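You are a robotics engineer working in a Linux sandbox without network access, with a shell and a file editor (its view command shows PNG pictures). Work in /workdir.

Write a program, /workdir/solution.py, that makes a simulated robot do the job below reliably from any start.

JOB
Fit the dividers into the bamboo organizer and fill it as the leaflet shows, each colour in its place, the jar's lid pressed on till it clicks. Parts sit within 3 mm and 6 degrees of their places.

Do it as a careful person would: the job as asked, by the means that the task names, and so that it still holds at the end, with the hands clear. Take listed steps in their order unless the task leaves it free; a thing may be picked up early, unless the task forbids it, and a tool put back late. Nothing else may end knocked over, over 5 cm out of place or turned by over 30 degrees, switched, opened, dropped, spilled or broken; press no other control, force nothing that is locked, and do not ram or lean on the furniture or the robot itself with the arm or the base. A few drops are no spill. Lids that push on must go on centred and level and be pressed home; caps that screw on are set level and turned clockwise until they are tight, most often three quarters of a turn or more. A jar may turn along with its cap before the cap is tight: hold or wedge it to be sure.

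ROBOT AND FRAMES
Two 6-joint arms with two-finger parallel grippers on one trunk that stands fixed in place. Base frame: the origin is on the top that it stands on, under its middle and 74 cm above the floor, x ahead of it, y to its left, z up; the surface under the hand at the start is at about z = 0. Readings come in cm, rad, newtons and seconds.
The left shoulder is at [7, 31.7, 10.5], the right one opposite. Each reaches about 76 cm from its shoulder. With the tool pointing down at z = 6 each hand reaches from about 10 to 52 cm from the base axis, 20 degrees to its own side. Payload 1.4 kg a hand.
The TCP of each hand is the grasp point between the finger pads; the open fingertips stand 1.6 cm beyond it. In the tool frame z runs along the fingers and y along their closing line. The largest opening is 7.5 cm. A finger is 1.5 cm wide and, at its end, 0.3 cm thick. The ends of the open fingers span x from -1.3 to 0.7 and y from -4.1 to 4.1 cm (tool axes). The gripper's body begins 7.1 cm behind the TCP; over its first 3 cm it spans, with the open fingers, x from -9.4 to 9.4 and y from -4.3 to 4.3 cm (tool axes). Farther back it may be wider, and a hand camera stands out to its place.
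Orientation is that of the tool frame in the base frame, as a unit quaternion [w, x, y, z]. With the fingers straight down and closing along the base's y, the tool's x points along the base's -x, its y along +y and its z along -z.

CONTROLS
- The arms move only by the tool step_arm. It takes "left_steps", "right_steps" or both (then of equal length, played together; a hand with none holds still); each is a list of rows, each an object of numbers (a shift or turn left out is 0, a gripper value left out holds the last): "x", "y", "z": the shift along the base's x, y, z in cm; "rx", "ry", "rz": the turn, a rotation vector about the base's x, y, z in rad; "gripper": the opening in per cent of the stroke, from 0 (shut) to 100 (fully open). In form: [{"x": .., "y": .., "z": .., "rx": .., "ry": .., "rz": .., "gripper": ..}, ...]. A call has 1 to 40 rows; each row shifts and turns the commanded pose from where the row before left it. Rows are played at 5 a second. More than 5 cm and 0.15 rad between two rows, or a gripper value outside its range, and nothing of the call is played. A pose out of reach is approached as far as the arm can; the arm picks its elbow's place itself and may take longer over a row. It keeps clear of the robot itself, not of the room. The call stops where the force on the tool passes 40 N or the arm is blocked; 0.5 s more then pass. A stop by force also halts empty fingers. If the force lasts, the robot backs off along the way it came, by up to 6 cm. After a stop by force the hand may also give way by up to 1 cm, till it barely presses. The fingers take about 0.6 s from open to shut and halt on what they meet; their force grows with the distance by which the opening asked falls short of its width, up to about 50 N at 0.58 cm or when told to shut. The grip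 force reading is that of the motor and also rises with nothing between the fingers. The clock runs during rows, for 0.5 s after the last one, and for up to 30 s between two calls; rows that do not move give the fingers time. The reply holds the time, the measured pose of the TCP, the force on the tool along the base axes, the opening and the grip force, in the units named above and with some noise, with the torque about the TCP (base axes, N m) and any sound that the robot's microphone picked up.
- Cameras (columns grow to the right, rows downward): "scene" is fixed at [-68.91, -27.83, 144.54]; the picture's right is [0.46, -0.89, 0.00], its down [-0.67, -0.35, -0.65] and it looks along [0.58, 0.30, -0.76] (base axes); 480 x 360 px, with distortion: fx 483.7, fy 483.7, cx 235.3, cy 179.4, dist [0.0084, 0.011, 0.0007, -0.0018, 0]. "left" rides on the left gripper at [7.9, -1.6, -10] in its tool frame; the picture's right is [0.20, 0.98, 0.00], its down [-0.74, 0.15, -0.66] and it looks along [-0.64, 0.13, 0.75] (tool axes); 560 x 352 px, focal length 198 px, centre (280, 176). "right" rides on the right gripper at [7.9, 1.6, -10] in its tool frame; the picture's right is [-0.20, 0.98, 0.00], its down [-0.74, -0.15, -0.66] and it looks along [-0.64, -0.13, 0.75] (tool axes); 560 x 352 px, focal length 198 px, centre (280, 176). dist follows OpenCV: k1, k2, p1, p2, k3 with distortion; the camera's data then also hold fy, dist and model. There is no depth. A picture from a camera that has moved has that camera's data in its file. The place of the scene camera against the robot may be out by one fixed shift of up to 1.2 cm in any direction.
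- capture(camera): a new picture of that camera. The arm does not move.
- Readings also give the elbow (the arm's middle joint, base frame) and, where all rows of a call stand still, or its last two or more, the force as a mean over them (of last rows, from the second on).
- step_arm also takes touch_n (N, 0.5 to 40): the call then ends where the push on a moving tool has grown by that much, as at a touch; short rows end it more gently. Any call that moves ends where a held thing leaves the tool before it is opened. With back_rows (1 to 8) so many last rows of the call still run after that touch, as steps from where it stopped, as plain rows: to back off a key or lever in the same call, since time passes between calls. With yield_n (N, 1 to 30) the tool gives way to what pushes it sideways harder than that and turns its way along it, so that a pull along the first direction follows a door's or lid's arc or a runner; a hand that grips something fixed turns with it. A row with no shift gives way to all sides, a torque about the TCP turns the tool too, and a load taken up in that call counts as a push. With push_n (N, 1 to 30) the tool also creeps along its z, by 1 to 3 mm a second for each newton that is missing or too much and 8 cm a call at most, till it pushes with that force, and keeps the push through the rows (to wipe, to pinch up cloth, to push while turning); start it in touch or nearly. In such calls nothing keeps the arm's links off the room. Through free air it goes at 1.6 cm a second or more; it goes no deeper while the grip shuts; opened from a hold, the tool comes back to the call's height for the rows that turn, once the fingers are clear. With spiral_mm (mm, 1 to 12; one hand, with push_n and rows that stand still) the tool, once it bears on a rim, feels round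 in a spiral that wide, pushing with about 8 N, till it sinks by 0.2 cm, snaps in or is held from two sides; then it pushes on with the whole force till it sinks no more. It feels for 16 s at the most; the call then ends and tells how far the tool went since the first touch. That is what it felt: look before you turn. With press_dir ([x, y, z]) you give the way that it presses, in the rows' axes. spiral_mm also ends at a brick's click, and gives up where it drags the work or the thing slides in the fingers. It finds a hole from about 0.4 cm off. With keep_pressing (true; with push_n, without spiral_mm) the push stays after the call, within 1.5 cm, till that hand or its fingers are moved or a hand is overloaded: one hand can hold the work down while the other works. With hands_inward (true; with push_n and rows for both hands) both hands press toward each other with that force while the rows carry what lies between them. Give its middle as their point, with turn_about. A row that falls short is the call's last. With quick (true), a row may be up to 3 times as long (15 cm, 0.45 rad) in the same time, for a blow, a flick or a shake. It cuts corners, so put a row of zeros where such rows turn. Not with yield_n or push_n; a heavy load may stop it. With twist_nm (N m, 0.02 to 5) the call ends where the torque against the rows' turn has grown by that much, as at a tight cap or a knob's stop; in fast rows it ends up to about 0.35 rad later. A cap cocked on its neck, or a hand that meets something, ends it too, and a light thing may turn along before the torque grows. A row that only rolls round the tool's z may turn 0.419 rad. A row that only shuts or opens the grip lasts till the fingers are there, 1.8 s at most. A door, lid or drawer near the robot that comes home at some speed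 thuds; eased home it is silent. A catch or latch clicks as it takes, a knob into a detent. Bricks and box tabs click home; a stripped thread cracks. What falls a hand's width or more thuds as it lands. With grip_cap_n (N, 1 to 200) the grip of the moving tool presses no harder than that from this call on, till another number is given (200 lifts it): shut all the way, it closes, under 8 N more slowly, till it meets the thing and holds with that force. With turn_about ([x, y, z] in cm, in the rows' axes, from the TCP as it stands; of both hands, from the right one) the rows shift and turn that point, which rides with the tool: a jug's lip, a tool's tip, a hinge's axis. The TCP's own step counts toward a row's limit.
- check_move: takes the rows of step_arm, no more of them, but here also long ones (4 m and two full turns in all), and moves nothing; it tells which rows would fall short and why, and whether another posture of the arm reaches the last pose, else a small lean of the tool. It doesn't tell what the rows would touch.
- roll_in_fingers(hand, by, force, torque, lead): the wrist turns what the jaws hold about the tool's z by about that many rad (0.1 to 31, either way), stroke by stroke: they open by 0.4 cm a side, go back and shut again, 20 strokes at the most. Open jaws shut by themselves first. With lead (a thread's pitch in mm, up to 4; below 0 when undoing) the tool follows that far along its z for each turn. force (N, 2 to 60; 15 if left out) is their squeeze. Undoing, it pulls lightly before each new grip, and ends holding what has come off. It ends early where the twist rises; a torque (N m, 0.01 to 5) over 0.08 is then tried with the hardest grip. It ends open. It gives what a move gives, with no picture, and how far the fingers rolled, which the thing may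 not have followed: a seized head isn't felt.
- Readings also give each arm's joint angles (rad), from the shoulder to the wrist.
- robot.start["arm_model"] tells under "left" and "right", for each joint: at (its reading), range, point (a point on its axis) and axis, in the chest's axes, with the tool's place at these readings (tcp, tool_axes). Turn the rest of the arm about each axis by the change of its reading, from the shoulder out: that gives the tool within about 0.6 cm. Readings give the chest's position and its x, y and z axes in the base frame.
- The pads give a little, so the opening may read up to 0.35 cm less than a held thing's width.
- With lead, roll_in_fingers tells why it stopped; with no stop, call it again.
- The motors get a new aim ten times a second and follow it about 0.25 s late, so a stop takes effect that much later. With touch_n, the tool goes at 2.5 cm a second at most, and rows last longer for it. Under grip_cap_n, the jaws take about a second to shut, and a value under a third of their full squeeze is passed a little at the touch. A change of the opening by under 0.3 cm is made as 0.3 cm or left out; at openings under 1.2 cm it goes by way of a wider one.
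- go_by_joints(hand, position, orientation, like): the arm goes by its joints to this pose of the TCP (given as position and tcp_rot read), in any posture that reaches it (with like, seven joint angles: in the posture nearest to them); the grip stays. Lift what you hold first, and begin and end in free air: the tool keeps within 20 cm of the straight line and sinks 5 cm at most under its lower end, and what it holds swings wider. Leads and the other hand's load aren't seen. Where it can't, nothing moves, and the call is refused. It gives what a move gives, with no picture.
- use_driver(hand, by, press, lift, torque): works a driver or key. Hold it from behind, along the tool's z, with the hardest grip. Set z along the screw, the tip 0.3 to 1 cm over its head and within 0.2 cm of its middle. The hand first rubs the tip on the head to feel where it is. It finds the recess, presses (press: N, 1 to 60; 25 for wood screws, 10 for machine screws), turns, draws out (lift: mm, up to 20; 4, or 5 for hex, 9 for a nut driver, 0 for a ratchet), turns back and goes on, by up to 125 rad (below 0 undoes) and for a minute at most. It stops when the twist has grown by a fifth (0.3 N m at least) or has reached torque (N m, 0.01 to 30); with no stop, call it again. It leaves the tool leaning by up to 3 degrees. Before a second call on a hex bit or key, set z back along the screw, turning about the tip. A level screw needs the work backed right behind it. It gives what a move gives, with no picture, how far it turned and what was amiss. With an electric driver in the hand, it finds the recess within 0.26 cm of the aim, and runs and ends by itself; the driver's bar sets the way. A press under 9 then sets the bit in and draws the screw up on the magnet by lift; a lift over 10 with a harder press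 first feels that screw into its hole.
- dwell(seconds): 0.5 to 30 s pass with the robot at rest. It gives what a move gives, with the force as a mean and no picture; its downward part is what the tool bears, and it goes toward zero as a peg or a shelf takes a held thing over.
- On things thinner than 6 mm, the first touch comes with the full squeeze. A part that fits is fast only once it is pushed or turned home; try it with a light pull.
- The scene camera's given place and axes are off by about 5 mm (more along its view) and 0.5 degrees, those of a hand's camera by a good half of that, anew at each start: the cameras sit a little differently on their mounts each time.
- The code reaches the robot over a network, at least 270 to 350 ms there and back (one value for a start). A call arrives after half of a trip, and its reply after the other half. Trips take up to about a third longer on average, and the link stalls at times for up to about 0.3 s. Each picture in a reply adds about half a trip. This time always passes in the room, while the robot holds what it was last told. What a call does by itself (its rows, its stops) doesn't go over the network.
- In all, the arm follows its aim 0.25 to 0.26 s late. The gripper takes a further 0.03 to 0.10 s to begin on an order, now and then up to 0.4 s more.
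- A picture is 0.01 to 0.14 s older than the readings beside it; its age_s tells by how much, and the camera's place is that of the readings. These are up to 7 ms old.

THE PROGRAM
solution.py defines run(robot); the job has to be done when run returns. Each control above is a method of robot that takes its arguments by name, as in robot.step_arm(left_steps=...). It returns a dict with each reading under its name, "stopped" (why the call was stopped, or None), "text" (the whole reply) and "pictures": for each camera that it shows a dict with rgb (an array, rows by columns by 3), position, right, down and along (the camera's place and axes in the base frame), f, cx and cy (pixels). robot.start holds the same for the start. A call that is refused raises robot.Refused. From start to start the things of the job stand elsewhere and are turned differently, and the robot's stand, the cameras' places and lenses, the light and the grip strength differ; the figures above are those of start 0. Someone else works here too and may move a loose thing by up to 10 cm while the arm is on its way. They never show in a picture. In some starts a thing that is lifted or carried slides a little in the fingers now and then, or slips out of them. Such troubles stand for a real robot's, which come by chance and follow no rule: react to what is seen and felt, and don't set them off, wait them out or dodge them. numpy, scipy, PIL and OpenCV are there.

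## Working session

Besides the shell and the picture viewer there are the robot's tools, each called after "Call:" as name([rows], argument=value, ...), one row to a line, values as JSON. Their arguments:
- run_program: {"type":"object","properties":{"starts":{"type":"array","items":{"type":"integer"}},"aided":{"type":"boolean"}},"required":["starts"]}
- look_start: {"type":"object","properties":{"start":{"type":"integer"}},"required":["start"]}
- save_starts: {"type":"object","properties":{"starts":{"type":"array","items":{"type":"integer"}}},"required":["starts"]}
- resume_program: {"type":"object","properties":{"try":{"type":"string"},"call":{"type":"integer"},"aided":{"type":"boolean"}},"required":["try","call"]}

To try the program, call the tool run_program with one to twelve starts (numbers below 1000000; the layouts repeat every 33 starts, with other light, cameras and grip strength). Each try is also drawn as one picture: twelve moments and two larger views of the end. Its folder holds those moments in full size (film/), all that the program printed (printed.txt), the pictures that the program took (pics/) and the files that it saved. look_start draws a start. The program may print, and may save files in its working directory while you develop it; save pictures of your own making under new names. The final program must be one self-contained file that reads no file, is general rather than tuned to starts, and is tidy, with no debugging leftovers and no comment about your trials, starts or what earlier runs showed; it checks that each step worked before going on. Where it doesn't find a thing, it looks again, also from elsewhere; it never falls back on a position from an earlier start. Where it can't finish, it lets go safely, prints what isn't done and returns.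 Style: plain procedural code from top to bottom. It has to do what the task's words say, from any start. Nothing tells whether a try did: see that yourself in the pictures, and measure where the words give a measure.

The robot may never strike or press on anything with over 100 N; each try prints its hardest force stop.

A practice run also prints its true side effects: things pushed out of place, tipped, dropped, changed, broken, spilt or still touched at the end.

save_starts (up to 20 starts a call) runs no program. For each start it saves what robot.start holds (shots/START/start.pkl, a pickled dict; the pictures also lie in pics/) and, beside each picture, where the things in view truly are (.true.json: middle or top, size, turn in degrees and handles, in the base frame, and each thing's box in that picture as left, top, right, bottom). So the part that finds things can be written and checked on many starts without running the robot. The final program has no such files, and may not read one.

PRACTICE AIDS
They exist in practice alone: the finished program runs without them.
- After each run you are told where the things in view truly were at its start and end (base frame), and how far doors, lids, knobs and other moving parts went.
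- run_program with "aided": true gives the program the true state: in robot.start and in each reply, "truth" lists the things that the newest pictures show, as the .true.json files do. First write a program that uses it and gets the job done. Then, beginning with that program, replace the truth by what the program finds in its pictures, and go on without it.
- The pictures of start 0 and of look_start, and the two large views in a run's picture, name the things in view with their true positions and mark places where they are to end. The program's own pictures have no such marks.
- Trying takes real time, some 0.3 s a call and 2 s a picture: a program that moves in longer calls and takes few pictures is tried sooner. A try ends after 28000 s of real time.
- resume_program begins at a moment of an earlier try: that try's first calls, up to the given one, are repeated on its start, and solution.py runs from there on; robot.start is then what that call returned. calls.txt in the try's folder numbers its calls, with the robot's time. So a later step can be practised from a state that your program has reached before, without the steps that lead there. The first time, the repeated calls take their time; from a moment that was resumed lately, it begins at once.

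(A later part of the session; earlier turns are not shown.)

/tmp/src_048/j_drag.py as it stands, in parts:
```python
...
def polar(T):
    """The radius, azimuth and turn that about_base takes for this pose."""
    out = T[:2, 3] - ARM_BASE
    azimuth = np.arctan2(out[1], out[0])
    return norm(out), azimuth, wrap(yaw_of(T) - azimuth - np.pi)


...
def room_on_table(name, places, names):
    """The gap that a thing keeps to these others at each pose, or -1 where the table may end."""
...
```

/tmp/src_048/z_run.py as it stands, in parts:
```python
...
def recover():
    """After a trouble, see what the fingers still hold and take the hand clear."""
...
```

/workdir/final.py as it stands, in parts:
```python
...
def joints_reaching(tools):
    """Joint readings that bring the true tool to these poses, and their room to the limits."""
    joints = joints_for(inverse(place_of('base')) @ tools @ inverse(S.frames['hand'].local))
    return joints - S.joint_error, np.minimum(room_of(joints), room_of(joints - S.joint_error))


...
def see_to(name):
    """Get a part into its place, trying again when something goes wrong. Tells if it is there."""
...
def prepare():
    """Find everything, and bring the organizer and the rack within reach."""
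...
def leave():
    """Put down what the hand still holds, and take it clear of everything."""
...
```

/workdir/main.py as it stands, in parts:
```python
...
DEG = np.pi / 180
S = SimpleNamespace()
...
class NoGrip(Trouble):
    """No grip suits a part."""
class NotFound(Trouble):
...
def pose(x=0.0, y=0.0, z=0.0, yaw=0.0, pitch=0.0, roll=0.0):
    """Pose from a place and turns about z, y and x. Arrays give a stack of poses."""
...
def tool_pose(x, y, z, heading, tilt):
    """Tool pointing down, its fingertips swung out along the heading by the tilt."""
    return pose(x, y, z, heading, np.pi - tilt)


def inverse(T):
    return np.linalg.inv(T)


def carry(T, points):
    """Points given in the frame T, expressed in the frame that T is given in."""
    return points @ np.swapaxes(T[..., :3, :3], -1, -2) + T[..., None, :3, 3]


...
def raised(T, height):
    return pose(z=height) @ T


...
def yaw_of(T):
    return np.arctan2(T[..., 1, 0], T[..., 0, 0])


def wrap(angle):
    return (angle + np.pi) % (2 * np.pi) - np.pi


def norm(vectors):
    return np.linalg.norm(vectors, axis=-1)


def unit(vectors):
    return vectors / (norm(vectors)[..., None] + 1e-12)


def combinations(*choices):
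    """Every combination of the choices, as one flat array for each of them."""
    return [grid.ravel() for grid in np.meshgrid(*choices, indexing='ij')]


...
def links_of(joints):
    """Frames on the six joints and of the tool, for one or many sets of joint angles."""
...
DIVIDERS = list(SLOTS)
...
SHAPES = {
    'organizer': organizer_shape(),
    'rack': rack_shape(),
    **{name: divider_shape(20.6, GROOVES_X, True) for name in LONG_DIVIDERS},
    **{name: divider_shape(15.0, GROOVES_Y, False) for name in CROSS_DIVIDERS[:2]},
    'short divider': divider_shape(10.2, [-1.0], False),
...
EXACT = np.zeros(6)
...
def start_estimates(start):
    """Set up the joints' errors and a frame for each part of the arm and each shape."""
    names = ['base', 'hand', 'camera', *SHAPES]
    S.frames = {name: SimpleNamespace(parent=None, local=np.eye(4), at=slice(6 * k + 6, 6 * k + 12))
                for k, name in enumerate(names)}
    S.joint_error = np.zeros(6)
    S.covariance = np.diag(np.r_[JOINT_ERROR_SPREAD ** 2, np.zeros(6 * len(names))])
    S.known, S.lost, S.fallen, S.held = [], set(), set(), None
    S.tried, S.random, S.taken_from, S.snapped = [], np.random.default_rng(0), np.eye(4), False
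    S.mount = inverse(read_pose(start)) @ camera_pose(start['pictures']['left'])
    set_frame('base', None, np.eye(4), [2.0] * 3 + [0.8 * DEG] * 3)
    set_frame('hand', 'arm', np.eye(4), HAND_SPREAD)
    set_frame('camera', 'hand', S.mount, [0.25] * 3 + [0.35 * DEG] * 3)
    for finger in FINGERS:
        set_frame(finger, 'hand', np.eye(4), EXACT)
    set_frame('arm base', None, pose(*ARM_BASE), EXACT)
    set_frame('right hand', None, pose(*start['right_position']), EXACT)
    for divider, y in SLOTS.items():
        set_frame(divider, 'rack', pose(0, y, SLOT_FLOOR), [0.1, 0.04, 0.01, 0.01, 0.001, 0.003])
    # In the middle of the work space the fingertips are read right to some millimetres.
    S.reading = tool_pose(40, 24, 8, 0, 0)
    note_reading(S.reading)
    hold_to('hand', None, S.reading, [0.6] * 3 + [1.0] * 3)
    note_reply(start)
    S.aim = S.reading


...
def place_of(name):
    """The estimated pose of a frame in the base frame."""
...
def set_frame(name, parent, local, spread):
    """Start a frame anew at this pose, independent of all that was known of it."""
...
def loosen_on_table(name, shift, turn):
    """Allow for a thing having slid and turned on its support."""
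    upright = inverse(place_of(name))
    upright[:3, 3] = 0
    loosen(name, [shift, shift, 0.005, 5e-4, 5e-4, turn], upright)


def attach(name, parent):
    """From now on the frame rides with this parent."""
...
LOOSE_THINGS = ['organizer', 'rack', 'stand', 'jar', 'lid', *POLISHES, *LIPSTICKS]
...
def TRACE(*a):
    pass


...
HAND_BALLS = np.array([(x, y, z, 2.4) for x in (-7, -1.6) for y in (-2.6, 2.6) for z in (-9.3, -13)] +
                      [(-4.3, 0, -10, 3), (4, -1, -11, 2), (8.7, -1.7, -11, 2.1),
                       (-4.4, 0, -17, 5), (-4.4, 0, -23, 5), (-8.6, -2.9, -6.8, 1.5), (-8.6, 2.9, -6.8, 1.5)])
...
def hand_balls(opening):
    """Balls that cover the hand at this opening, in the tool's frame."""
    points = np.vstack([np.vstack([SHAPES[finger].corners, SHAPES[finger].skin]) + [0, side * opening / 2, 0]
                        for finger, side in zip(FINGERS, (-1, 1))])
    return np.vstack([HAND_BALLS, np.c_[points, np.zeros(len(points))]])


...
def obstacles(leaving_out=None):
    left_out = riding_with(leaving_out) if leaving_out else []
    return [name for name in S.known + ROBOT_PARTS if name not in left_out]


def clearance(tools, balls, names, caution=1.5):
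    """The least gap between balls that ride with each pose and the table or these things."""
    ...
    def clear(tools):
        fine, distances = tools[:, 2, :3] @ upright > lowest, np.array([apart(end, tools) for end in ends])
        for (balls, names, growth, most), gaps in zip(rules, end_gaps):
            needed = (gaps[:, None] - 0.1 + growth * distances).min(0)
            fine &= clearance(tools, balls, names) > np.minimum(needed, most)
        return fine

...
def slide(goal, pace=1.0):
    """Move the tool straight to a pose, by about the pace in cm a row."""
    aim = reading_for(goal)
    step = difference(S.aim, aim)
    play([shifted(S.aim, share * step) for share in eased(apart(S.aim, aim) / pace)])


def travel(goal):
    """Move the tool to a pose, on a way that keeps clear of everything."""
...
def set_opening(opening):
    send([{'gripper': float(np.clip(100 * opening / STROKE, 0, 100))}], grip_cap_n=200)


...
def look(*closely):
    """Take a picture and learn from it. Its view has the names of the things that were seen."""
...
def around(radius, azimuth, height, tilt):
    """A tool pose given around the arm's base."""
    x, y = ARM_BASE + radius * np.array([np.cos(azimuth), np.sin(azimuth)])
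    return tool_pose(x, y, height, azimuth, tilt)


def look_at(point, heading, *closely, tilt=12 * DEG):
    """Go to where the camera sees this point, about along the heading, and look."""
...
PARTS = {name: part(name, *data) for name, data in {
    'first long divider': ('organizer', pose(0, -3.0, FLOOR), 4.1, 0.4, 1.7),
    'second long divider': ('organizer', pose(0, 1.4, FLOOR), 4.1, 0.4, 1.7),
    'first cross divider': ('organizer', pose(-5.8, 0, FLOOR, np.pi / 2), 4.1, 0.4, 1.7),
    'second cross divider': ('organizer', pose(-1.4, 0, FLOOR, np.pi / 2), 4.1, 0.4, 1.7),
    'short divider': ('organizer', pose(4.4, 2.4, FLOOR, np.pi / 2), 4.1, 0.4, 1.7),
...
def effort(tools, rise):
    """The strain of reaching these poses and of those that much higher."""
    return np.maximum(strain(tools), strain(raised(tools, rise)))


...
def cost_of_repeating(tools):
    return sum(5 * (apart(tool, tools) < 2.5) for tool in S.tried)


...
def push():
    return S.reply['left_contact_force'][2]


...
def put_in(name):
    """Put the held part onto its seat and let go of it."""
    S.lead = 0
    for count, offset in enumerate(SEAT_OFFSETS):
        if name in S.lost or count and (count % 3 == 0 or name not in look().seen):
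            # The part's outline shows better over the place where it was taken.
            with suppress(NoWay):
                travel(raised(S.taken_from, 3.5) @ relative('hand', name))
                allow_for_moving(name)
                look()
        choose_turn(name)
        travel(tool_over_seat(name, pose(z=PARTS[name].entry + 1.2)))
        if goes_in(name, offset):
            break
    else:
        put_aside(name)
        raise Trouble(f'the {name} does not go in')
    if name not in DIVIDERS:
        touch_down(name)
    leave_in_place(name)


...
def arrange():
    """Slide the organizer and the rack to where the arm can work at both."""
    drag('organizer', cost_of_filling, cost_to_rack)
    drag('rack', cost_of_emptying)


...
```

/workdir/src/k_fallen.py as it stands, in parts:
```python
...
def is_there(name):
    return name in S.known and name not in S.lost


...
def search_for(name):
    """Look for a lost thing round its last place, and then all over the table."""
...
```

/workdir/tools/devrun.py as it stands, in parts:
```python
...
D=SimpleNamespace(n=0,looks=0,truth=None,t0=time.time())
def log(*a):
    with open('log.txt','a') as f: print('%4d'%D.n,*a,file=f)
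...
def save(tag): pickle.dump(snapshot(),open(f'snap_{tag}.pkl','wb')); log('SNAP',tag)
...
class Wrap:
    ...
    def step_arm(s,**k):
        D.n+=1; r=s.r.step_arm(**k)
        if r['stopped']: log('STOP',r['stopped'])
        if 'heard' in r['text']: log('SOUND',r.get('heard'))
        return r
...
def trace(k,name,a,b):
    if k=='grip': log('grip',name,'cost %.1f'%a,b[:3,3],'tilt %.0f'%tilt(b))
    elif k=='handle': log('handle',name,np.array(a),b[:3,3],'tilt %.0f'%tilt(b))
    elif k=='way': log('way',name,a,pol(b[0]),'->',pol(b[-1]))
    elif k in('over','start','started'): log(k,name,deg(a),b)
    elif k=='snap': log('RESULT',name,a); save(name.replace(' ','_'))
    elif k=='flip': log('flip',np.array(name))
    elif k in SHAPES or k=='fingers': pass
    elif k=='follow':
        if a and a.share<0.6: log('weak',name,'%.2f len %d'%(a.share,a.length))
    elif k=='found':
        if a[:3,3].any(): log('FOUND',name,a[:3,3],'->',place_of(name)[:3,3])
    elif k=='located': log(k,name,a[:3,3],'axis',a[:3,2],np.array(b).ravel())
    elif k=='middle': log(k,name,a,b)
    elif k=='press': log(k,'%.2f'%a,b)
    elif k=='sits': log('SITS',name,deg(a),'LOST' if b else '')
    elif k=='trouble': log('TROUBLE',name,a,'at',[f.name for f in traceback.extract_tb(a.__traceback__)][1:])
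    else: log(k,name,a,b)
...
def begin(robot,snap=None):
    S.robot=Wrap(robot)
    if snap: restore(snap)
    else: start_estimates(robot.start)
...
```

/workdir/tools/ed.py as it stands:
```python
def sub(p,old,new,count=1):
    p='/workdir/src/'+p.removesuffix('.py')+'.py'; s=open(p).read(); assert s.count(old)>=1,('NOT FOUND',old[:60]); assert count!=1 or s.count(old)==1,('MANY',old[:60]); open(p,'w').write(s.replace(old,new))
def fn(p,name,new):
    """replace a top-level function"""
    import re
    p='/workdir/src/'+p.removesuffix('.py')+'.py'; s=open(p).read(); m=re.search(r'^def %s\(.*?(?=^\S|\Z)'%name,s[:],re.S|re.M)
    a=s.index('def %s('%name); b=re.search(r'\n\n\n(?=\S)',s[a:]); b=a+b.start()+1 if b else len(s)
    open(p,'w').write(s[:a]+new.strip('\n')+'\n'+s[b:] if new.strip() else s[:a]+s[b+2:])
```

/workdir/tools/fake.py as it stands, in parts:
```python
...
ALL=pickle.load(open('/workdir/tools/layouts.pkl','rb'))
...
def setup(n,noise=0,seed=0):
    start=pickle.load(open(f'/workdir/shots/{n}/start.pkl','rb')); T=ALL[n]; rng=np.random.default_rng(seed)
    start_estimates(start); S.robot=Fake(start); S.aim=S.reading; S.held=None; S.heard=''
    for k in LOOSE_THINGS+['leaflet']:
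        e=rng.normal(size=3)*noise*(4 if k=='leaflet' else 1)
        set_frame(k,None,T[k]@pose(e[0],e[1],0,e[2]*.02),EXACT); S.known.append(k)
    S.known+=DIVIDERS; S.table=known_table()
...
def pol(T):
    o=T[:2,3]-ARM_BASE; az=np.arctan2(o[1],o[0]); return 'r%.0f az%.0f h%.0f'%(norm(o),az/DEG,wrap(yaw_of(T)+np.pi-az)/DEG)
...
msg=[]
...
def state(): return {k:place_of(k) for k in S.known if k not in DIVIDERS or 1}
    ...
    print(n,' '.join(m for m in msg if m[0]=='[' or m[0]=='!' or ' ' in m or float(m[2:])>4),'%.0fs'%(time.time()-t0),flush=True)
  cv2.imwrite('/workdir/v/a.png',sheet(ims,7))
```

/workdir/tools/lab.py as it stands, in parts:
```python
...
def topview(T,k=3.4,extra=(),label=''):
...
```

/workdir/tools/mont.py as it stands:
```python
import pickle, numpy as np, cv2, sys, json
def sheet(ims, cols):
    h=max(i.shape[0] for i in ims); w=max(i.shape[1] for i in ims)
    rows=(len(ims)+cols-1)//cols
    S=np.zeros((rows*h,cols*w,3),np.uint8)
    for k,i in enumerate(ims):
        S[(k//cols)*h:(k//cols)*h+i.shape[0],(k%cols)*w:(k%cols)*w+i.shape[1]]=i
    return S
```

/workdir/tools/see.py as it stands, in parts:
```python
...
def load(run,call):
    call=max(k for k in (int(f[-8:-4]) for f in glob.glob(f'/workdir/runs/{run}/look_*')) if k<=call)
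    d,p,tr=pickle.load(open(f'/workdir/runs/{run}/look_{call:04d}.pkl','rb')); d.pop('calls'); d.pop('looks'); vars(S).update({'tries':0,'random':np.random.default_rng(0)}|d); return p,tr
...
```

```bash
cd /workdir; cat build.py; grep -n "TRACE" src/*.py | cut -c1-220; python3 -c "
import json,glob
f=sorted(glob.glob('shots/4/pics/*.true.json'))
print(f); print(json.dumps(json.load(open(f[0])))[:900])"
```

```text
import glob,sys,re
src=''.join(open(f).read() for f in sorted(glob.glob('/workdir/src/*.py')))
open('/workdir/main.py','w').write(src)
final=src.replace('def TRACE(*a):\n    pass\n\n\n','')
final=re.sub(r'(?m)^ *TRACE\(.*\)\n','',final)
final=re.sub(r'except Trouble as trouble:\n( *recover\(\))',r'except Trouble:\n\1',final)
assert 'TRACE' not in final
compile(final,'final','exec')
open('/workdir/final.py','w').write(final)
src/e_seeing.py:158:    TRACE('leaflet', best, match, None)
src/e_seeing.py:188:        TRACE(name, 0, result, place)
src/e_seeing.py:202:    TRACE('found', name, before[1], None)
src/e_seeing.py:216:    TRACE('flip', found, None, None)
src/e_seeing.py:234:def TRACE(*a):
src/e_seeing.py:293:    TRACE('follow', name, result, None)
src/e_seeing.py:328:    TRACE('fingers', 0, result, S.frames['camera'].local)
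src/h_grips.py:110:            TRACE('grip', name, costs.min(), grips[best])
src/h_grips.py:166:    TRACE('closed', name, S.opening, S.reply['left_gripper_force'])
src/i_put.py:91:    TRACE('over', name, off_seat(name), None)
src/i_put.py:102:    TRACE('start', name, off_seat(name), np.r_[stance_of(name), S.reply['left_contact_force']])
src/i_put.py:124:    TRACE('started', name, off_seat(name), stance_of(name))
src/i_put.py:149:        TRACE('lower', name, np.array([aim, height, stalls]), np.array(S.reply['left_contact_force']))
src/i_put.py:162:        TRACE('press', '', S.reading[2, 3] - lowest, np.array(S.reply['left_contact_force']))
src/i_put.py:181:        TRACE('middle', name, way_to_middle(name), S.reply['left_contact_force'])
src/i_put.py:232:        TRACE('caught', name, off_seat(name), None)
src/j_drag.py:180:    TRACE('handle', name, (reached[best], len(way) - 1, costs[best]), grips[best])
src/j_drag.py:210:        TRACE('way', name, gain, way)
src/j_drag.py:220:            TRACE('replan', name, missing(), None)
src/k_fallen.py:122:        TRACE('sighting', name, near, strength)
src/k_fallen.py:133:    TRACE('located', name, place, [match[1:] for match in found])
src/z_run.py:13:    TRACE('sits', name, off_seat(name), name in S.lost)
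src/z_run.py:46:        TRACE('dropped', name, place_of('hand')[:3, 3], None)
src/z_run.py:108:            TRACE('trouble', name, trouble, None)
src/z_run.py:116:    TRACE('snap', 'survey', missing(), None)
src/z_run.py:124:                TRACE('snap', 'arranged', None, None)
src/z_run.py:129:            TRACE('trouble', 'arrange', trouble, None)
src/z_run.py:168:                TRACE('snap', to_do[0], True, None)
src/z_run.py:176:        TRACE('trouble', 'run', trouble, None)
['shots/4/pics/000_left.true.json', 'shots/4/pics/000_right.true.json', 'shots/4/pics/000_scene.true.json']
{"time_s": 0.0, "things": [{"name": "bamboo organizer", "centre": [45.5, 9.2, 2.3], "size": [22.0, 16.4, 4.6], "yaw": 173.0, "tilt": 0, "foot_top_z": [0.0, 4.6], "box": [0, 0, 168, 216]}, {"name": "long divider", "centre": [73.6, -1.6, 2.5], "size": [20.6, 0.4, 4.0], "yaw": 175.0, "tilt": 0, "foot_top_z": [0.5, 4.5], "box": [33, 209, 88, 289]}, {"name": "long divider", "centre": [73.9, 1.8, 2.5], "size": [20.6, 0.4, 4.0], "yaw": 175.0, "tilt": 0, "foot_top_z": [0.5, 4.5], "box": [60, 214, 107, 291]}, {"name": "cross divider", "centre": [74.1, 5.1, 2.5], "size": [15.0, 0.4, 4.0], "yaw": 175.0, "tilt": 0, "foot_top_z": [0.5, 4.5], "box": [92, 228, 123, 288]}, {"name": "cross divider", "centre": [74.4, 8.5, 2.5], "size": [15.0, 0.4, 4.0], "yaw": 175.0, "tilt": 0, "foot_top_z": [0.5, 4.5], "box": [118, 257, 136, 290]}, {"name": "short divider", "centre": [74.7, 11.9, 2.5], "size": [10.2, 0.4
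```

```bash
cd /workdir/tools; export OMP_NUM_THREADS=1 OPENBLAS_NUM_THREADS=1; cat lab.py | head -40; cat > x_rk0.py <<'E'
from fake import *
out={}
for n in range(33):
    setup(n); msg.clear()
    try:
        travel(around(27,0,17,.4)); M.arrange()
    except Trouble as e: print(n,'!!!',e); continue
    out[n]=state()
    def mv(k): return '%s -> %s  d %.1f turn %.0f'%(pol(ALL[n][k]),pol(place_of(k)),norm((place_of(k)-ALL[n][k])[:2,3]),wrap(yaw_of(place_of(k))-yaw_of(ALL[n][k]))/DEG)
    d=(inverse(place_of('rack'))@ALL[n]['rack'])[:2,3]
    print(n,'rack',mv('rack'),'back in rack frame',d.round(1),'| org',mv('organizer'),flush=True)
pickle.dump(out,open('arranged2.pkl','wb'))
E
time python3 x_rk0.py
```

```text
import sys,pickle,copy,time; sys.path.insert(0,'/workdir'); sys.path.insert(0,'/workdir/tools')
import main as M
from main import *
from mont import sheet
np.set_printoptions(precision=2,suppress=True,linewidth=170)
def truth_things(tr):
    """name -> pose from a truth list"""
    out={}; ds=[]
    for t in tr:
        n=t['name']; c=t['centre'] if 'centre' in t else None
        if c is None: continue
        T=pose(c[0],c[1],t['foot_top_z'][0],t['yaw']*DEG)
        if 'divider' in n: ds.append((n,T)); continue
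        n={'bamboo organizer':'organizer','lipstick stand':'stand','cotton swab jar':'jar','jar lid':'lid'}.get(n,n.replace('nail ',''))
        if n in SHAPES and n!='leaflet': out[n]=T
    if len(ds)==5:
        c=np.mean([T[:3,3] for n,T in ds],0); R=pose(c[0],c[1],0,yaw_of(ds[0][1])); out['rack']=R
        for n,T in ds:
            y=(inverse(R)@T)[1,3]; out[min(SLOTS,key=lambda k:abs(SLOTS[k]-y))]=T
    return out
def load7(n):
    L=pickle.load(open(f'/workdir/runs/007_start{n}/log.pkl','rb')); T={}
    for l in [L[0]['start']]+L[1:]:
        for k,v in truth_things(l['truth']).items(): T.setdefault(k,v)
    return L[0]['start'],L[1:-1],T
def overlay(view,names=None,k=2,crop=None,mask=True):
    im=cv2.resize(view.rgb[...,::-1].astype(np.uint8),None,fx=k,fy=k,interpolation=cv2.INTER_CUBIC)
    for n in names or S.known:
        e=visible_edges(view,[n])
        for p,a,b in zip(e.pixels,e.inner,e.outer):
            q=((p+0.5)*k-0.5); cv2.circle(im,(int(q[0]*16),int(q[1]*16)),12,(0,255,0) if a!=b else (255,255,0),-1,cv2.LINE_AA,4)
    if mask:
        c=cv2.resize(view.clear,None,fx=k,fy=k,interpolation=cv2.INTER_NEAREST); im[cv2.morphologyEx(c,cv2.MORPH_GRADIENT,np.ones((2,2)))>0]=(255,0,255)
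    if crop: im=im[crop[1]*k:crop[3]*k,crop[0]*k:crop[2]*k]
    return im
def table_colour0(L):
    px=np.vstack([l['pic']['rgb'][:130:4,::4].reshape(-1,3) for l in L]).astype(float)
    c=np.median(px,0)
    for tol in (0.3,0.15,0.08,0.05):
        f=np.log((px+6)/(c+6)); m=(np.abs(f[:,0]-f[:,1])<tol)&(np.abs(f[:,2]-f[:,1])<tol)&(np.abs(f[:,1])<0.5)
0 rack r46 az21 h43 -> r46 az21 h43  d 0.0 turn 0 back in rack frame [ 0. -0.] | org r32 az-11 h51 -> r32 az-10 h-6  d 0.9 turn -56
1 rack r54 az10 h28 -> r53 az10 h23  d 1.3 turn -6 back in rack frame [-1.2  0.5] | org r38 az-16 h57 -> r38 az-16 h-18  d 0.0 turn -74
2 rack r69 az-15 h38 -> r56 az-6 h-2  d 16.1 turn -31 back in rack frame [-12.   10.8] | org r49 az-28 h37 -> r43 az-32 h-55  d 7.2 turn -96
3 rack r73 az-12 h-10 -> r56 az-6 h-5  d 18.7 turn 12 back in rack frame [-17.7   6.1] | org r50 az-31 h26 -> r44 az-30 h-37  d 6.4 turn -62
4 rack r73 az-20 h15 -> r56 az-14 h-2  d 17.5 turn -11 back in rack frame [-16.1   6.9] | org r45 az-28 h21 -> r38 az-31 h-25  d 6.7 turn -49
5 rack r75 az-19 h-5 -> r56 az-33 h-5  d 24.3 turn -13 back in rack frame [-15.6 -18.7] | org r50 az-30 h16 -> r44 az-10 h-24  d 17.4 turn -20
6 rack r56 az11 h23 -> r55 az11 h11  d 1.2 turn -11 back in rack frame [-1.2  0.2] | org r39 az-13 h53 -> r35 az-13 h-16  d 3.8 turn -69
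7 rack r52 az20 h20 -> r52 az20 h20  d 0.0 turn 0 back in rack frame [ 0. -0.] | org r32 az-9 h45 -> r32 az-9 h-12  d 0.0 turn -57
8 rack r76 az-23 h17 -> r56 az-35 h-2  d 24.1 turn -31 back in rack frame [-18.3 -15.7] | org r51 az-30 h46 -> r46 az-13 h-58  d 15.4 turn -87
9 rack r50 az12 h54 -> r49 az12 h43  d 1.3 turn -11 back in rack frame [-0.9  0.8] | org r34 az-10 h51 -> r31 az-12 h-6  d 2.7 turn -59
10 rack r72 az-13 h13 -> r56 az-13 h7  d 16.6 turn -6 back in rack frame [-16.4   2.1] | org r53 az-30 h24 -> r34 az-4 h-45  d 26.6 turn -43
11 rack r50 az22 h-4 -> r50 az22 h-4  d 0.0 turn 0 back in rack frame [0. 0.] | org r35 az-12 h42 -> r33 az-12 h-9  d 2.5 turn -52
12 rack r56 az17 h25 -> r54 az17 h14  d 1.3 turn -11 back in rack frame [-1.2  0.3] | org r33 az-5 h47 -> r32 az-5 h-16  d 1.3 turn -63
13 rack r59 az4 h75 -> r53 az5 h24  d 6.4 turn -50 back in rack frame [-5.2  3.7] | org r32 az-9 h44 -> r31 az-9 h-13  d 1.2 turn -57
14 rack r74 az-21 h37 -> r56 az-30 h0  d 20.8 turn -46 back in rack frame [-16.8 -12.3] | org r48 az-33 h28 -> r45 az-9 h-52  d 19.5 turn -56
15 rack r53 az14 h64 -> r48 az17 h41  d 5.5 turn -20 back in rack frame [-2.1  5.1] | org r32 az-4 h43 -> r32 az-6 h-14  d 0.9 turn -59
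16 rack r73 az-18 h28 -> r56 az-24 h-1  d 19.2 turn -35 back in rack frame [-17.3  -8.4] | org r51 az-28 h24 -> r41 az-7 h-57  d 19.5 turn -59
17 rack r57 az16 h22 -> r54 az16 h10  d 2.5 turn -11 back in rack frame [-2.5  0.4] | org r35 az-10 h70 -> r33 az-10 h-16  d 1.2 turn -86
18 rack r49 az26 h33 -> r49 az26 h33  d 0.0 turn 0 back in rack frame [0. 0.] | org r35 az-15 h61 -> r33 az-13 h-14  d 2.7 turn -73
19 rack r75 az-15 h-14 -> r55 az-7 h-8  d 22.2 turn 14 back in rack frame [-20.5   8.4] | org r53 az-33 h35 -> r48 az-32 h-51  d 5.1 turn -85
20 rack r56 az15 h38 -> r52 az15 h21  d 3.8 turn -17 back in rack frame [-3.5  1.3] | org r39 az-15 h57 -> r34 az-10 h-17  d 5.8 turn -70
21 rack r54 az21 h2 -> r54 az21 h2  d 0.0 turn 0 back in rack frame [0. 0.] | org r33 az-5 h53 -> r33 az-5 h-16  d 0.0 turn -69
22 rack r73 az-15 h29 -> r56 az-11 h1  d 18.0 turn -25 back in rack frame [-17.3   5.2] | org r51 az-27 h18 -> r43 az-33 h-28  d 8.8 turn -51
23 rack r51 az19 h3 -> r51 az19 h3  d 0.0 turn 0 back in rack frame [0. 0.] | org r32 az-8 h38 -> r31 az-8 h-13  d 1.2 turn -52
24 rack r54 az12 h33 -> r52 az12 h21  d 1.3 turn -11 back in rack frame [-1.2  0.5] | org r36 az-12 h75 -> r33 az-12 h-16  d 2.5 turn -92
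25 rack r51 az25 h27 -> r51 az25 h27  d 0.0 turn 0 back in rack frame [ 0. -0.] | org r36 az-13 h41 -> r33 az-13 h-11  d 2.5 turn -52
26 rack r55 az17 h28 -> r52 az17 h22  d 2.5 turn -6 back in rack frame [-2.3  0.9] | org r33 az-5 h49 -> r33 az-5 h-14  d 0.0 turn -63
27 rack r57 az17 h51 -> r52 az17 h29  d 5.0 turn -23 back in rack frame [-4.4  2.4] | org r36 az-9 h48 -> r34 az-9 h-15  d 2.5 turn -63
28 rack r54 az9 h32 -> r53 az10 h21  d 1.8 turn -10 back in rack frame [-0.7  1.6] | org r33 az-12 h57 -> r32 az-9 h-11  d 2.2 turn -66
29 rack r48 az19 h49 -> r48 az19 h49  d 0.0 turn 0 back in rack frame [0. 0.] | org r32 az-10 h63 -> r31 az-10 h-0  d 1.2 turn -63
30 rack r52 az14 h12 -> r52 az14 h12  d 0.0 turn 0 back in rack frame [ 0. -0.] | org r31 az-9 h56 -> r30 az-8 h-13  d 1.5 turn -67
31 rack r55 az13 h28 -> r52 az13 h22  d 2.5 turn -6 back in rack frame [-2.3  0.9] | org r36 az-10 h55 -> r35 az-9 h-13  d 1.6 turn -67
32 rack r55 az10 h67 -> r49 az11 h38  d 6.4 turn -27 back in rack frame [-4.1  4.8] | org r34 az-12 h63 -> r34 az-12 h-18  d 0.0 turn -80
real	5m24.897s
user	5m3.757s
sys	0m20.501s
```

```bash
cd /workdir; cat > src/j_push.py <<'E'
# ---------------------------------------------------------------- pushing the empty rack back

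PUSH_OPENING, PUSH_STEPS = 1.3, np.arange(-2, 11, 2)


def off_its_place(places):
    """How far poses of the rack are from where it stood. A turn of 30 degrees counts as 5 cm."""
    return np.hypot(norm((places - S.rack_place)[..., :2, 3]), 9.5 * wrap(yaw_of(places) - yaw_of(S.rack_place)))


def pushes():
    """Straight pushes on the rack's sides, step by step: the fingertips' place, and from the touch on the rack's pose.

    The rack swings round the fingertips like a trailer. A last array tells for how long they do not slide on it.
    """
    side, along, slant = combinations(range(4), np.linspace(-0.8, 0.8, 9), np.arange(-40, 41, 10) * DEG)
    half = SHAPES['rack'].half
    touch = pose(yaw=side * np.pi / 2) @ pose(-half[side % 2] - 0.7, along * half[1 - side % 2])
    tips = (place_of('rack') @ touch @ pose(yaw=slant))[:, None] @ pose(PUSH_STEPS)
    swings = [-slant]
    for _ in PUSH_STEPS[2:]:
        middle = (pose(yaw=swings[-1]) @ inverse(touch))[:, :2, 3]
        swings.append(swings[-1] + 2 * middle[:, 1] / (norm(half) ** 2 / 3 + norm(middle) ** 2))
    places = tips[:, 1:] @ pose(yaw=np.transpose(swings)) @ inverse(touch)[:, None]
    inward = (places @ touch[:, None])[..., :2, 0]
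    holds = (unit(np.gradient(places[..., :2, 3], axis=1)) * inward).sum(-1) > np.cos(30 * DEG)
    return tips[..., :2, 3], places, holds


def pushing_postures():
    """Tool poses with the fingertips just over the origin, and their costs. Rolled sideways, the hand reaches farther."""
    aside, tilt, roll = combinations([-0.5, 0, 0.5], np.arange(10, 59, 12) * DEG, [0, -np.pi / 2, np.pi / 2])
    tools = tool_pose(0, 0, 0, polar(place_of('rack'))[1] + aside, tilt) @ pose(yaw=roll) @ pose(-0.1, 0, -1.4)
    lowest = carry(tools, hand_balls(PUSH_OPENING)[len(HAND_BALLS):, :3])[..., 2].min(1)
    return raised(tools, 0.65 - lowest), 0.4 * (abs(aside) + abs(tilt - 0.5) + abs(roll))


def best_push():
    """The tool's poses on the free push that takes the rack nearest to its place, and the rack's pose after it."""
    tips, places, holds = pushes()
    gaps = room_on_table('rack', places.reshape(-1, 4, 4), obstacles('rack')).reshape(holds.shape)
    free = np.logical_and.accumulate(holds & (gaps > min(1.2, gaps[0, 0] - 0.1)), 1)
    left = np.where(free & (off_its_place(places) < off_its_place(places[0, 0]) - 0.7), off_its_place(places), np.inf)
    some = np.argsort(left.min(1))[:90]
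    postures, costs = pushing_postures()
    tools = pose(*np.moveaxis(tips[some], -1, 0))[:, None] @ postures[:, None]
    efforts, balls = effort(tools, 3), hand_balls(PUSH_OPENING)
    for step in range(len(PUSH_STEPS)):
        going = np.isfinite(efforts[..., :step + 1]).all(-1)
        if going.any():
            going[going] = clearance(tools[going, step], balls, obstacles('rack' if step else None)) > 0.6
        efforts[~going, step] = np.inf
    total = left[some, None] + costs[:, None] + 0.3 * np.maximum.accumulate(efforts, -1)[..., 1:]
    total += cost_of_repeating(tools[..., :1, :, :])
    if not np.isfinite(total.min()):
        raise NoGrip('the rack cannot be pushed any nearer to its place')
    k, posture, steps = np.unravel_index(total.argmin(), total.shape)
    return tools[k, posture, :steps + 2], places[some[k], steps]


def push_rack():
    """Give the rack one push towards its place."""
    planned = {name: place_of(name) for name in LOOSE_THINGS if is_there(name)}
    tools, place = best_push()
    TRACE('push', 'rack', (off_its_place(planned['rack']), off_its_place(place)), (tools, place))
    S.tried.append(tools[0])
    set_opening(PUSH_OPENING)
    travel(raised(tools[0], 3))
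    look()
    if not any(norm((place_of(name) - before)[:2, 3]) > 1.2 for name, before in planned.items()):
        slide(tools[0], 0.7)
        set_frame('rack', None, place, EXACT)
        loosen_on_table('rack', 1.2, 0.2)
        slide(tools[-1], 0.5)
        slide(raised(tools[-2], 3), 0.7)


def put_rack_back():
    """Push the empty rack back to where it stood, looking at it after each push."""
    S.tried = []
    for pushes_left in range(12, -1, -1):
        try:
            if off_its_place(place_of('rack')) > 3.5 or S.tried:
                middle = place_of('rack')[:3, 3]
                if 'rack' not in look_at(middle, polar(pose(*middle))[1], tilt=24 * DEG).seen:
                    S.lost.add('rack')
                    search_for('rack')
            if off_its_place(place_of('rack')) < 3.5 or not pushes_left:
                break
            push_rack()
        except (NoGrip, NotFound):
            break
        except Trouble as trouble:
            TRACE('trouble', 'rack', trouble, None)
            recover()
    if off_its_place(place_of('rack')) > 5 or not is_there('rack'):
        print('Not done: the rack is not back in its place.')


E
tail -c 200 src/j_drag.py | cat -A | tail -4; head -c 120 src/k_fallen.py | cat -A | head -4; sed -n 108,185p src/z_run.py
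```

```text
r')$
    drag('organizer', lambda places: 3 * effort_for(name, places @ seat, item.entry + 1.5, costs),$
         lambda places: 3 * effort_for(name, places @ seat, item.entry + 1.5, costs, around_it))$
$
$
# ---------------------------------------------------------------- finding fallen parts$
$
            TRACE('trouble', name, trouble, None)
            recover()
    return sits_well(name, np.inf)


def prepare():
    """Find everything, and bring the organizer and the rack within reach."""
    survey()
    TRACE('snap', 'survey', missing(), None)
    for _ in range(6):
        try:
            search_for('organizer')
            search_for('rack')
            arrange()
            middle = place_of('organizer')[:3, 3] + [0, 0, 3]
            if not turn_organizer_right([look_at(middle, polar(pose(*middle))[1], tilt=24 * DEG)], 1.08):
                TRACE('snap', 'arranged', None, None)
                return
        except NotFound:
            raise
        except Trouble as trouble:
            TRACE('trouble', 'arrange', trouble, None)
            recover()


def out_of_place():
    """Look over the filled organizer. Gives the things in it that do not sit well."""
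    azimuth, things = polar(place_of('organizer'))[1], [name for name in PARTS if name not in DIVIDERS]
    for name in LOOSE_IN_CELLS:
        loosen_on_table(name, 0.06, 0.01)
    for aside in (-0.5, 0.5):
        with suppress(NoWay):
            look_at(place_of('organizer')[:3, 3] + [0, 0, 5], azimuth + aside, *things, tilt=24 * DEG)
    return [name for name in things if not sits_well(name, 0.26)]


def leave():
    """Put down what the hand still holds, and take it clear of everything."""
    if S.held:
        with suppress(Trouble):
            put_aside(S.held)
    if S.held:
        with suppress(Trouble):
            press_down(3, lowest_point(S.held))
        with suppress(Trouble):
            let_go()
    for azimuth in (-40, 0, -70):
        with suppress(Trouble):
            return travel(around(24, azimuth * DEG, 17, 0.3))


def run(robot):
    S.robot = robot
    start_estimates(robot.start)
    # The filled stand and the closed jar are measured a second time.
    to_do = [*DIVIDERS, *POLISHES, *['stand', *LIPSTICKS] * 2, 'jar', 'lid', 'jar']
    try:
        prepare()
        for checks_left in (2, 1, 0):
            while to_do and see_to(to_do[0]):
                TRACE('snap', to_do[0], True, None)
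                to_do.pop(0)
            if to_do or not checks_left:
                break
            to_do = out_of_place()
            if not to_do:
                break
    except (Trouble, robot.Refused) as trouble:
        TRACE('trouble', 'run', trouble, None)
        print(f'Stopped: {trouble}.')
    with suppress(robot.Refused):
        leave()
    print('Not done: ' + ', '.join(dict.fromkeys(to_do)) + '.' if to_do else 'All parts are in place.')
```

```bash
cd /workdir/tools; export OMP_NUM_THREADS=1 OPENBLAS_NUM_THREADS=1; python3 - <<'E'
from ed import *
sub('c_filter',"    S.known, S.lost, S.fallen, S.held = [], set(), set(), None\n","    S.known, S.lost, S.fallen, S.held, S.stood = [], set(), set(), None, {}\n")
sub('j_drag','''and let go of it."""
    attach(name, 'hand')
''','''and let go of it."""
    S.stood.setdefault(name, place_of(name))
    attach(name, 'hand')
''')
sub('j_push','''    return np.hypot(norm((places - S.rack_place)[..., :2, 3]), 9.5 * wrap(yaw_of(places) - yaw_of(S.rack_place)))
''','''    offsets = inverse(S.stood['rack']) @ places
    return np.hypot(norm(offsets[..., :2, 3]), 9.5 * yaw_of(offsets))
''')
sub('z_run','''                to_do.pop(0)
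''','''                if to_do.pop(0) == DIVIDERS[-1] and 'rack' in S.stood:
                    put_rack_back()
''')
E
cd ..; python3 build.py; cd tools; cat > x_push.py <<'E'
from fake import *
ARR=pickle.load(open('arranged2.pkl','rb'))
rng=np.random.default_rng(int(os.environ.get('SEED',0)))
W=SimpleNamespace()
def simulate(tools):
    """quasi-static push of the true rack by the middle of the fingertips"""
    a,b=[carry(t,np.array([[0.1,0,1.4]]))[0,:2]+W.err for t in (tools[0],tools[-1])]
    n=int(norm(b-a)/0.05); d=(b-a)/n; half=SHAPES['rack'].half[:2]+0.7; p=a.copy()
    for _ in range(n):
        p+=d; T=W.rack; q=T[:2,:2].T@(p-T[:2,3]); pen=half-abs(q)
        if pen.min()<=0: continue
        k=pen.argmin(); nrm=np.zeros(2); nrm[k]=-np.sign(q[k]); tan=np.array([-nrm[1],nrm[0]]); v=T[:2,:2].T@d
        r=q; rp=np.array([-r[1],r[0]]); A=np.eye(2)+np.outer(rp,rp)/W.rho2
        v=v+nrm*(pen[k]-v@nrm); f=np.linalg.solve(A,v)
        if abs(f@tan)>W.mu*(f@nrm):
            f=nrm+W.mu*np.sign(f@tan)*tan; f=f*pen[k]/max((A@f)@nrm,1e-3)
        W.rack=T@pose(f[0],f[1],0,rp@f/W.rho2)
def tr(k,name,a,b):
    if k=='push':
        tools,place=b; W.err=rng.normal(size=2)*0.3; simulate(tools); G=tools[0]
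        msg.append('%.1f>%.1f(%.1f)[%dcm t%.0f r%.0f]'%(*a,off_its_place(W.rack),2*len(tools)-4,np.arccos(-G[2,2])/DEG,np.arctan2(G[2,1],-G[2,0])/DEG)); W.n+=1
        g=room_on_table('rack',W.rack[None],obstacles('rack'))[0]
        if g<0.5: msg.append('GAP%.1f'%g)
        W.trail.append(W.rack)
    if k=='trouble': msg.append('!'+str(a))
M.TRACE=tr
ola=M.look_at
def la(*a,**k):
    set_frame('rack',None,W.rack,EXACT); return ola(*a,**k)
M.look_at=la
ims=[]
for n in map(int,sys.argv[1:]) if sys.argv[1:] else [2,3,4,5,8,10,14,16,19,22,13,15,20,27,32]:
    setup(n); msg.clear(); t0=time.time(); travel(around(27,0,17,.4))
    for k in ('organizer','rack'): set_frame(k,None,ARR[n][k],EXACT)
    for k in DIVIDERS: set_frame(k,'organizer',PARTS[k].place,EXACT)
    S.stood={'rack':ALL[n]['rack']}; W.rack=ARR[n]['rack']; W.rho2=rng.uniform(24,70); W.mu=rng.uniform(0.4,1.2); W.n=0; W.trail=[]
    put_rack_back(); o=inverse(S.stood['rack'])@W.rack
    print(n,'mu %.1f rho2 %.0f'%(W.mu,W.rho2),W.n,'END %.1f cm %.0f deg'%(norm(o[:2,3]),yaw_of(o)/DEG),' '.join(msg),'%.0fs'%(time.time()-t0),flush=True)
    bx=lambda T:carry(T,SHAPES['rack'].half*np.array([[1,1,0],[1,-1,0],[-1,-1,0],[-1,1,0]]))
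    ims.append(topview(state(),2.6,label=str(n),extra=[(bx(ALL[n]['rack']),(0,255,0)),(bx(ARR[n]['rack']),(0,0,255))]+[(bx(T),(255,128,0)) for T in W.trail[:-1]]))
cv2.imwrite('/workdir/v/a.png',sheet(ims,5))
E
time python3 x_push.py
```

```text
2 mu 0.6 rho2 53 2 END 1.5 cm -4 deg 16.9>9.1(9.6)[10cm t34 r0] 9.6>2.2(1.7)[10cm t58 r-90] 1s
3 mu 1.0 rho2 52 2 END 1.4 cm 1 deg 18.8>8.9(9.1)[10cm t46 r0] 9.1>1.5(1.4)[8cm t46 r90] 1s
4 mu 0.4 rho2 63 2 END 2.4 cm -4 deg 17.6>7.8(8.1)[10cm t46 r0] 8.1>2.4(2.4)[8cm t58 r-90] 1s
5 mu 0.7 rho2 38 3 END 1.5 cm 1 deg 24.4>15.4(15.0)[10cm t22 r90] 15.0>6.0(6.2)[10cm t46 r90] 6.2>1.4(1.5)[6cm t58 r90] 2s
8 mu 1.2 rho2 70 4 END 0.8 cm -1 deg 24.6>15.1(15.5)[10cm t34 r90] 15.5>8.0(7.8)[10cm t46 r-90] 7.8>3.9(4.1)[4cm t46 r90] 4.1>1.7(0.8)[4cm t58 r-90] 1s
10 mu 1.1 rho2 46 2 END 0.8 cm -8 deg 16.6>7.9(7.9)[10cm t46 r90] 7.9>0.6(1.6)[8cm t46 r90] 1s
14 mu 0.7 rho2 51 3 END 2.8 cm -10 deg 22.2>12.4(12.5)[10cm t46 r0] 12.5>3.4(4.6)[10cm t46 r90] 4.6>2.3(3.2)[4cm t58 r-90] 1s
16 mu 0.6 rho2 60 2 END 1.7 cm -13 deg 20.0>10.2(10.4)[10cm t34 r90] 10.4>1.2(2.7)[10cm t46 r90] 1s
19 mu 1.0 rho2 45 2 END 3.0 cm 0 deg 22.3>12.5(12.9)[10cm t46 r0] 12.9>3.5(3.0)[10cm t58 r-90] 1s
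22 mu 0.9 rho2 28 2 END 1.3 cm -5 deg 18.5>8.8(8.6)[10cm t46 r0] 8.6>1.7(1.5)[8cm t58 r-90] 1s
13 mu 0.5 rho2 41 2 END 0.3 cm 4 deg 10.5>5.0(5.4)[10cm t22 r0] 5.4>1.0(0.7)[6cm t46 r0] 1s
15 mu 0.7 rho2 47 1 END 1.4 cm 3 deg 6.5>0.8(1.5)[8cm t22 r0] 1s
20 mu 0.8 rho2 68 1 END 0.5 cm -11 deg 4.7>1.0(1.9)[4cm t22 r0] 1s
27 mu 1.0 rho2 48 1 END 1.9 cm -6 deg 6.3>2.2(2.1)[6cm t34 r0] 1s
32 mu 1.1 rho2 57 2 END 1.1 cm -2 deg 7.8>2.6(3.6)[8cm t22 r0] 3.6>0.5(1.2)[4cm t34 r0] 2s
real	0m18.242s
user	0m17.254s
sys	0m0.447s
```

```bash
cd /workdir/tools; export OMP_NUM_THREADS=1 OPENBLAS_NUM_THREADS=1; cat > x_links.py <<'E'
from lab import *
import glob
for run in ['045_start96','046_start101','046_start102','046_start103','046_start104','046_start107','046_start109']:
    best=None
    for f in sorted(glob.glob(f'../runs/{run}/look_0[01]*.pkl')):
        d=pickle.load(open(f,'rb'))[0]; q=d['joints']
        if best is None or q[1]>best[0][1]: best=(q,f)
    if best:
        L=links_of(best[0]); print(run,best[1][-8:-4],'shoulder %.0f'%(best[0][1]/DEG),'elbow z %.1f'%L[2][2,3],'bend z %.1f'%L[3][2,3],'tcp',L[-1][:3,3])
E
python3 x_links.py
sed -i "s|^        W.trail.append(W.rack)|        W.trail.append(W.rack); q=joints_for(tools); L=links_of(q); msg.append('{sh%.0f el%.0f be%.0f}'%(q[:,1].max()/DEG,L[2][:,2,3].min(),L[3][:,2,3].min()))|" x_push.py; python3 x_push.py 2 4 5 8 14 19 | sed 's/[0-9.]*>[0-9.]*([0-9.]*)//g'
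```

```text
045_start96 0077 shoulder 50 elbow z 27.4 bend z 30.2 tcp [57.28 39.37  6.21]
046_start101 0080 shoulder 63 elbow z 22.3 bend z 22.5 tcp [71.74 16.84  5.95]
046_start102 0062 shoulder 63 elbow z 22.4 bend z 21.2 tcp [72.35 19.07  3.4 ]
046_start103 0067 shoulder 61 elbow z 23.2 bend z 21.5 tcp [71.56 10.11  5.53]
046_start104 0088 shoulder 59 elbow z 24.1 bend z 21.4 tcp [66.99  4.1   3.73]
046_start107 0062 shoulder 66 elbow z 21.1 bend z 21.1 tcp [65.6  -3.9   3.98]
046_start109 0064 shoulder 63 elbow z 22.6 bend z 22.2 tcp [71.33  8.05  6.58]
2 mu 0.6 rho2 53 2 END 1.5 cm -4 deg [10cm t34 r0] {sh47 el29 be25} [10cm t58 r-90] {sh60 el24 be16} 1s
4 mu 1.0 rho2 52 2 END 2.8 cm 2 deg [10cm t46 r0] {sh50 el27 be22} [6cm t46 r-90] {sh54 el26 be19} 1s
5 mu 0.4 rho2 63 3 END 1.9 cm -3 deg [10cm t22 r90] {sh48 el28 be25} [10cm t46 r0] {sh59 el24 be22} [6cm t58 r90] {sh60 el24 be15} 2s
8 mu 0.5 rho2 25 3 END 2.2 cm -3 deg [10cm t34 r90] {sh48 el28 be22} [10cm t46 r90] {sh62 el23 be19} [4cm t46 r90] {sh65 el21 be19} 1s
14 mu 0.9 rho2 56 3 END 1.2 cm -12 deg [10cm t46 r0] {sh46 el29 be22} [10cm t46 r90] {sh63 el22 be19} [4cm t58 r-90] {sh70 el19 be15} 1s
19 mu 1.1 rho2 46 2 END 3.3 cm 3 deg [10cm t46 r0] {sh45 el29 be22} [10cm t46 r-90] {sh60 el24 be19} 1s
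```

View /workdir/v/a.png

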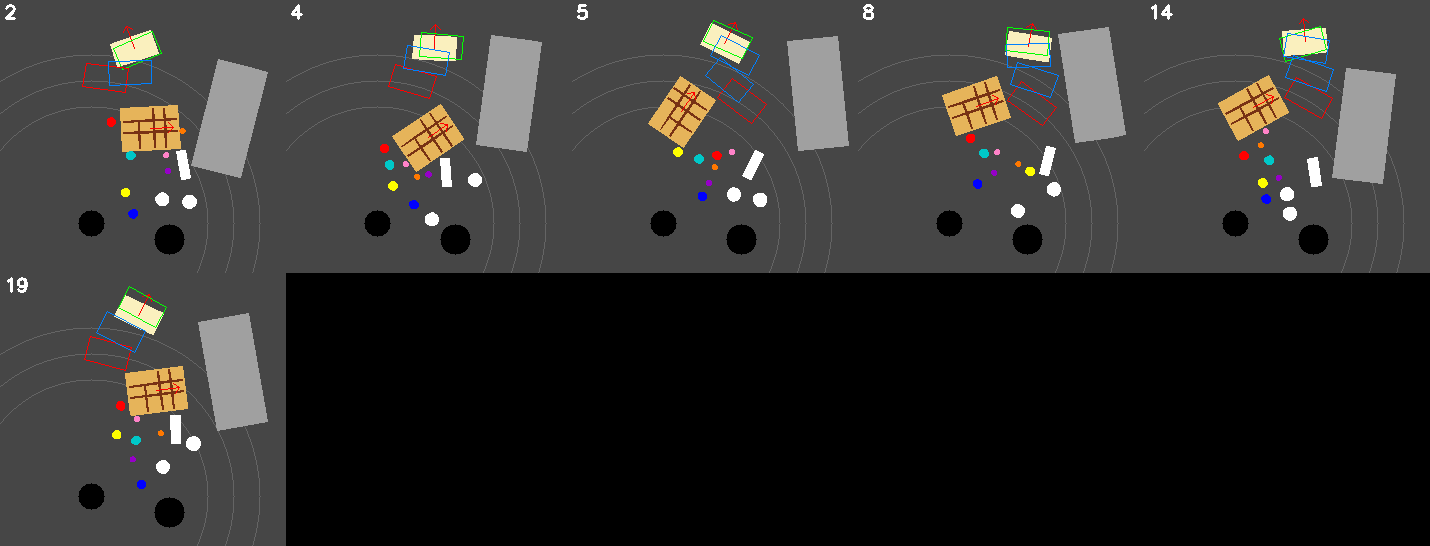

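```bash
cd /workdir/tools; export OMP_NUM_THREADS=1 OPENBLAS_NUM_THREADS=1; python3 - <<'E'
from ed import *
sub('j_push','np.arange(10, 59, 12) * DEG','np.array([10, 22, 34, 44, 53]) * DEG')
sub('j_push','''    efforts, balls = effort(tools, 3), hand_balls(PUSH_OPENING)
''','''    # Stretched out any flatter, the upper arm would come close to the bottles.
    efforts = np.where(joints_reaching(tools)[0][..., 1] < 66 * DEG, effort(tools, 3), np.inf)
    balls = hand_balls(PUSH_OPENING) * [1, 1, 1, 1.25]
''')
sub('j_push','''    """Straight pushes on the rack's sides, step by step: the fingertips' place, and from the touch on the rack's pose.

    The rack swings round the fingertips like a trailer. A last array tells for how long they do not slide on it.
    """''','''    """Straight pushes on the rack's sides, in which it swings round the fingertips like a trailer.

    Gives the fingertips' place at each step and, from the touch on, the rack's pose and whether they hold on it.
    """''')
sub('j_push','''Tool poses with the fingertips just over the origin, and their costs. Rolled sideways, the hand reaches farther.''','''Tool poses with the fingertips just over the origin, and their costs. On its side the hand reaches farther.''')
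E
cd ..; python3 build.py; awk 'length>120' final.py; cd tools; for s in 1 2 3; do SEED=$s python3 x_push.py | awk '{printf "%s:%s/%s/%s ", $1,$6,$8,$10} /GAP|!|Not/{print "\n"$0}'; echo; done
python3 - <<'E'
s=open('devrun.py').read()
s=s.replace("    elif k=='flip'","    elif k=='push': log('push','%.1f -> %.1f'%a,'len',2*len(b[0])-4,'tilt %.0f roll %.0f'%(np.arccos(-b[0][0][2,2])/DEG,np.arctan2(b[0][0][2,1],-b[0][0][2,0])/DEG),pol(b[1])); D.pushing=True\n    elif k=='flip'")
s=s.replace("        n=t['name']\n        if 'divider' in n or","        n=t['name']\n        if n in('divider rack','leaflet') and 'centre' in t and (n not in D.seen or norm(np.array(t['centre'])-D.seen[n])>0.7) and S.held!='rack':\n            D.seen[n]=np.array(t['centre']); k=n.split()[-1]; log('TRUE',k,t['centre'],t['yaw'],'est',place_of(k)[:2,3],'%.0f'%(yaw_of(place_of(k))/DEG))\n        if n=='leaflet' or 'divider' in n or")
s=s.replace("        if r['stopped']: log","        if getattr(D,'pushing',0) and norm(r['left_contact_force'])>4: log('force',r['left_contact_force'],r['left_position'])\n        if r['stopped']: log")
open('devrun.py','w').write(s)
E
cat > x_back.py <<'E'
import sys; sys.path.insert(0,'/workdir/tools')
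from devrun import *
def run(robot):
    try:
        begin(robot); prepare()
        for name in DIVIDERS: log('RESULT',name,see_to(name))
        save('dividers')
        if 'rack' in S.stood: put_rack_back(); log('BACK %.1f'%off_its_place(place_of('rack')),S.stood['rack'][:2,3],'%.0f'%(yaw_of(S.stood['rack'])/DEG))
        leave()
    except Exception: log('CRASH',traceback.format_exc()); print('CRASH')
E
cp x_back.py ../solution.py
```

```text
2:2/1.5/-6 3:2/1.1/-1 4:2/1.8/-6 5:3/2.0/1 8:4/2.5/-7 10:2/3.3/6 14:2/2.0/-14 16:2/1.7/-11 19:2/2.7/10 22:2/2.3/-8 13:2/0.1/-2 15:1/1.1/1 20:1/0.2/-10 27:1/2.2/-4 32:1/2.1/-2 
2:2/1.4/-10 3:2/0.6/-6 4:2/1.6/-2 5:3/1.9/1 8:3/1.0/-2 10:2/2.5/2 14:3/1.9/-21 16:2/1.9/-4 19:2/2.1/6 22:2/1.9/2 13:2/0.4/3 15:1/1.0/1 20:1/0.3/-6 27:1/2.1/-1 32:1/2.5/-5 
2:2/1.5/-13 3:2/0.9/-3 4:2/2.5/-3 5:3/0.7/-2 8:4/3.1/-4 10:3/0.2/3 14:3/2.3/-21 16:2/3.0/4 19:3/0.4/4 22:2/1.8/-11 13:2/0.9/-1 15:1/1.3/2 20:1/0.2/-9 27:1/2.5/5 32:1/3.1/-8 
```

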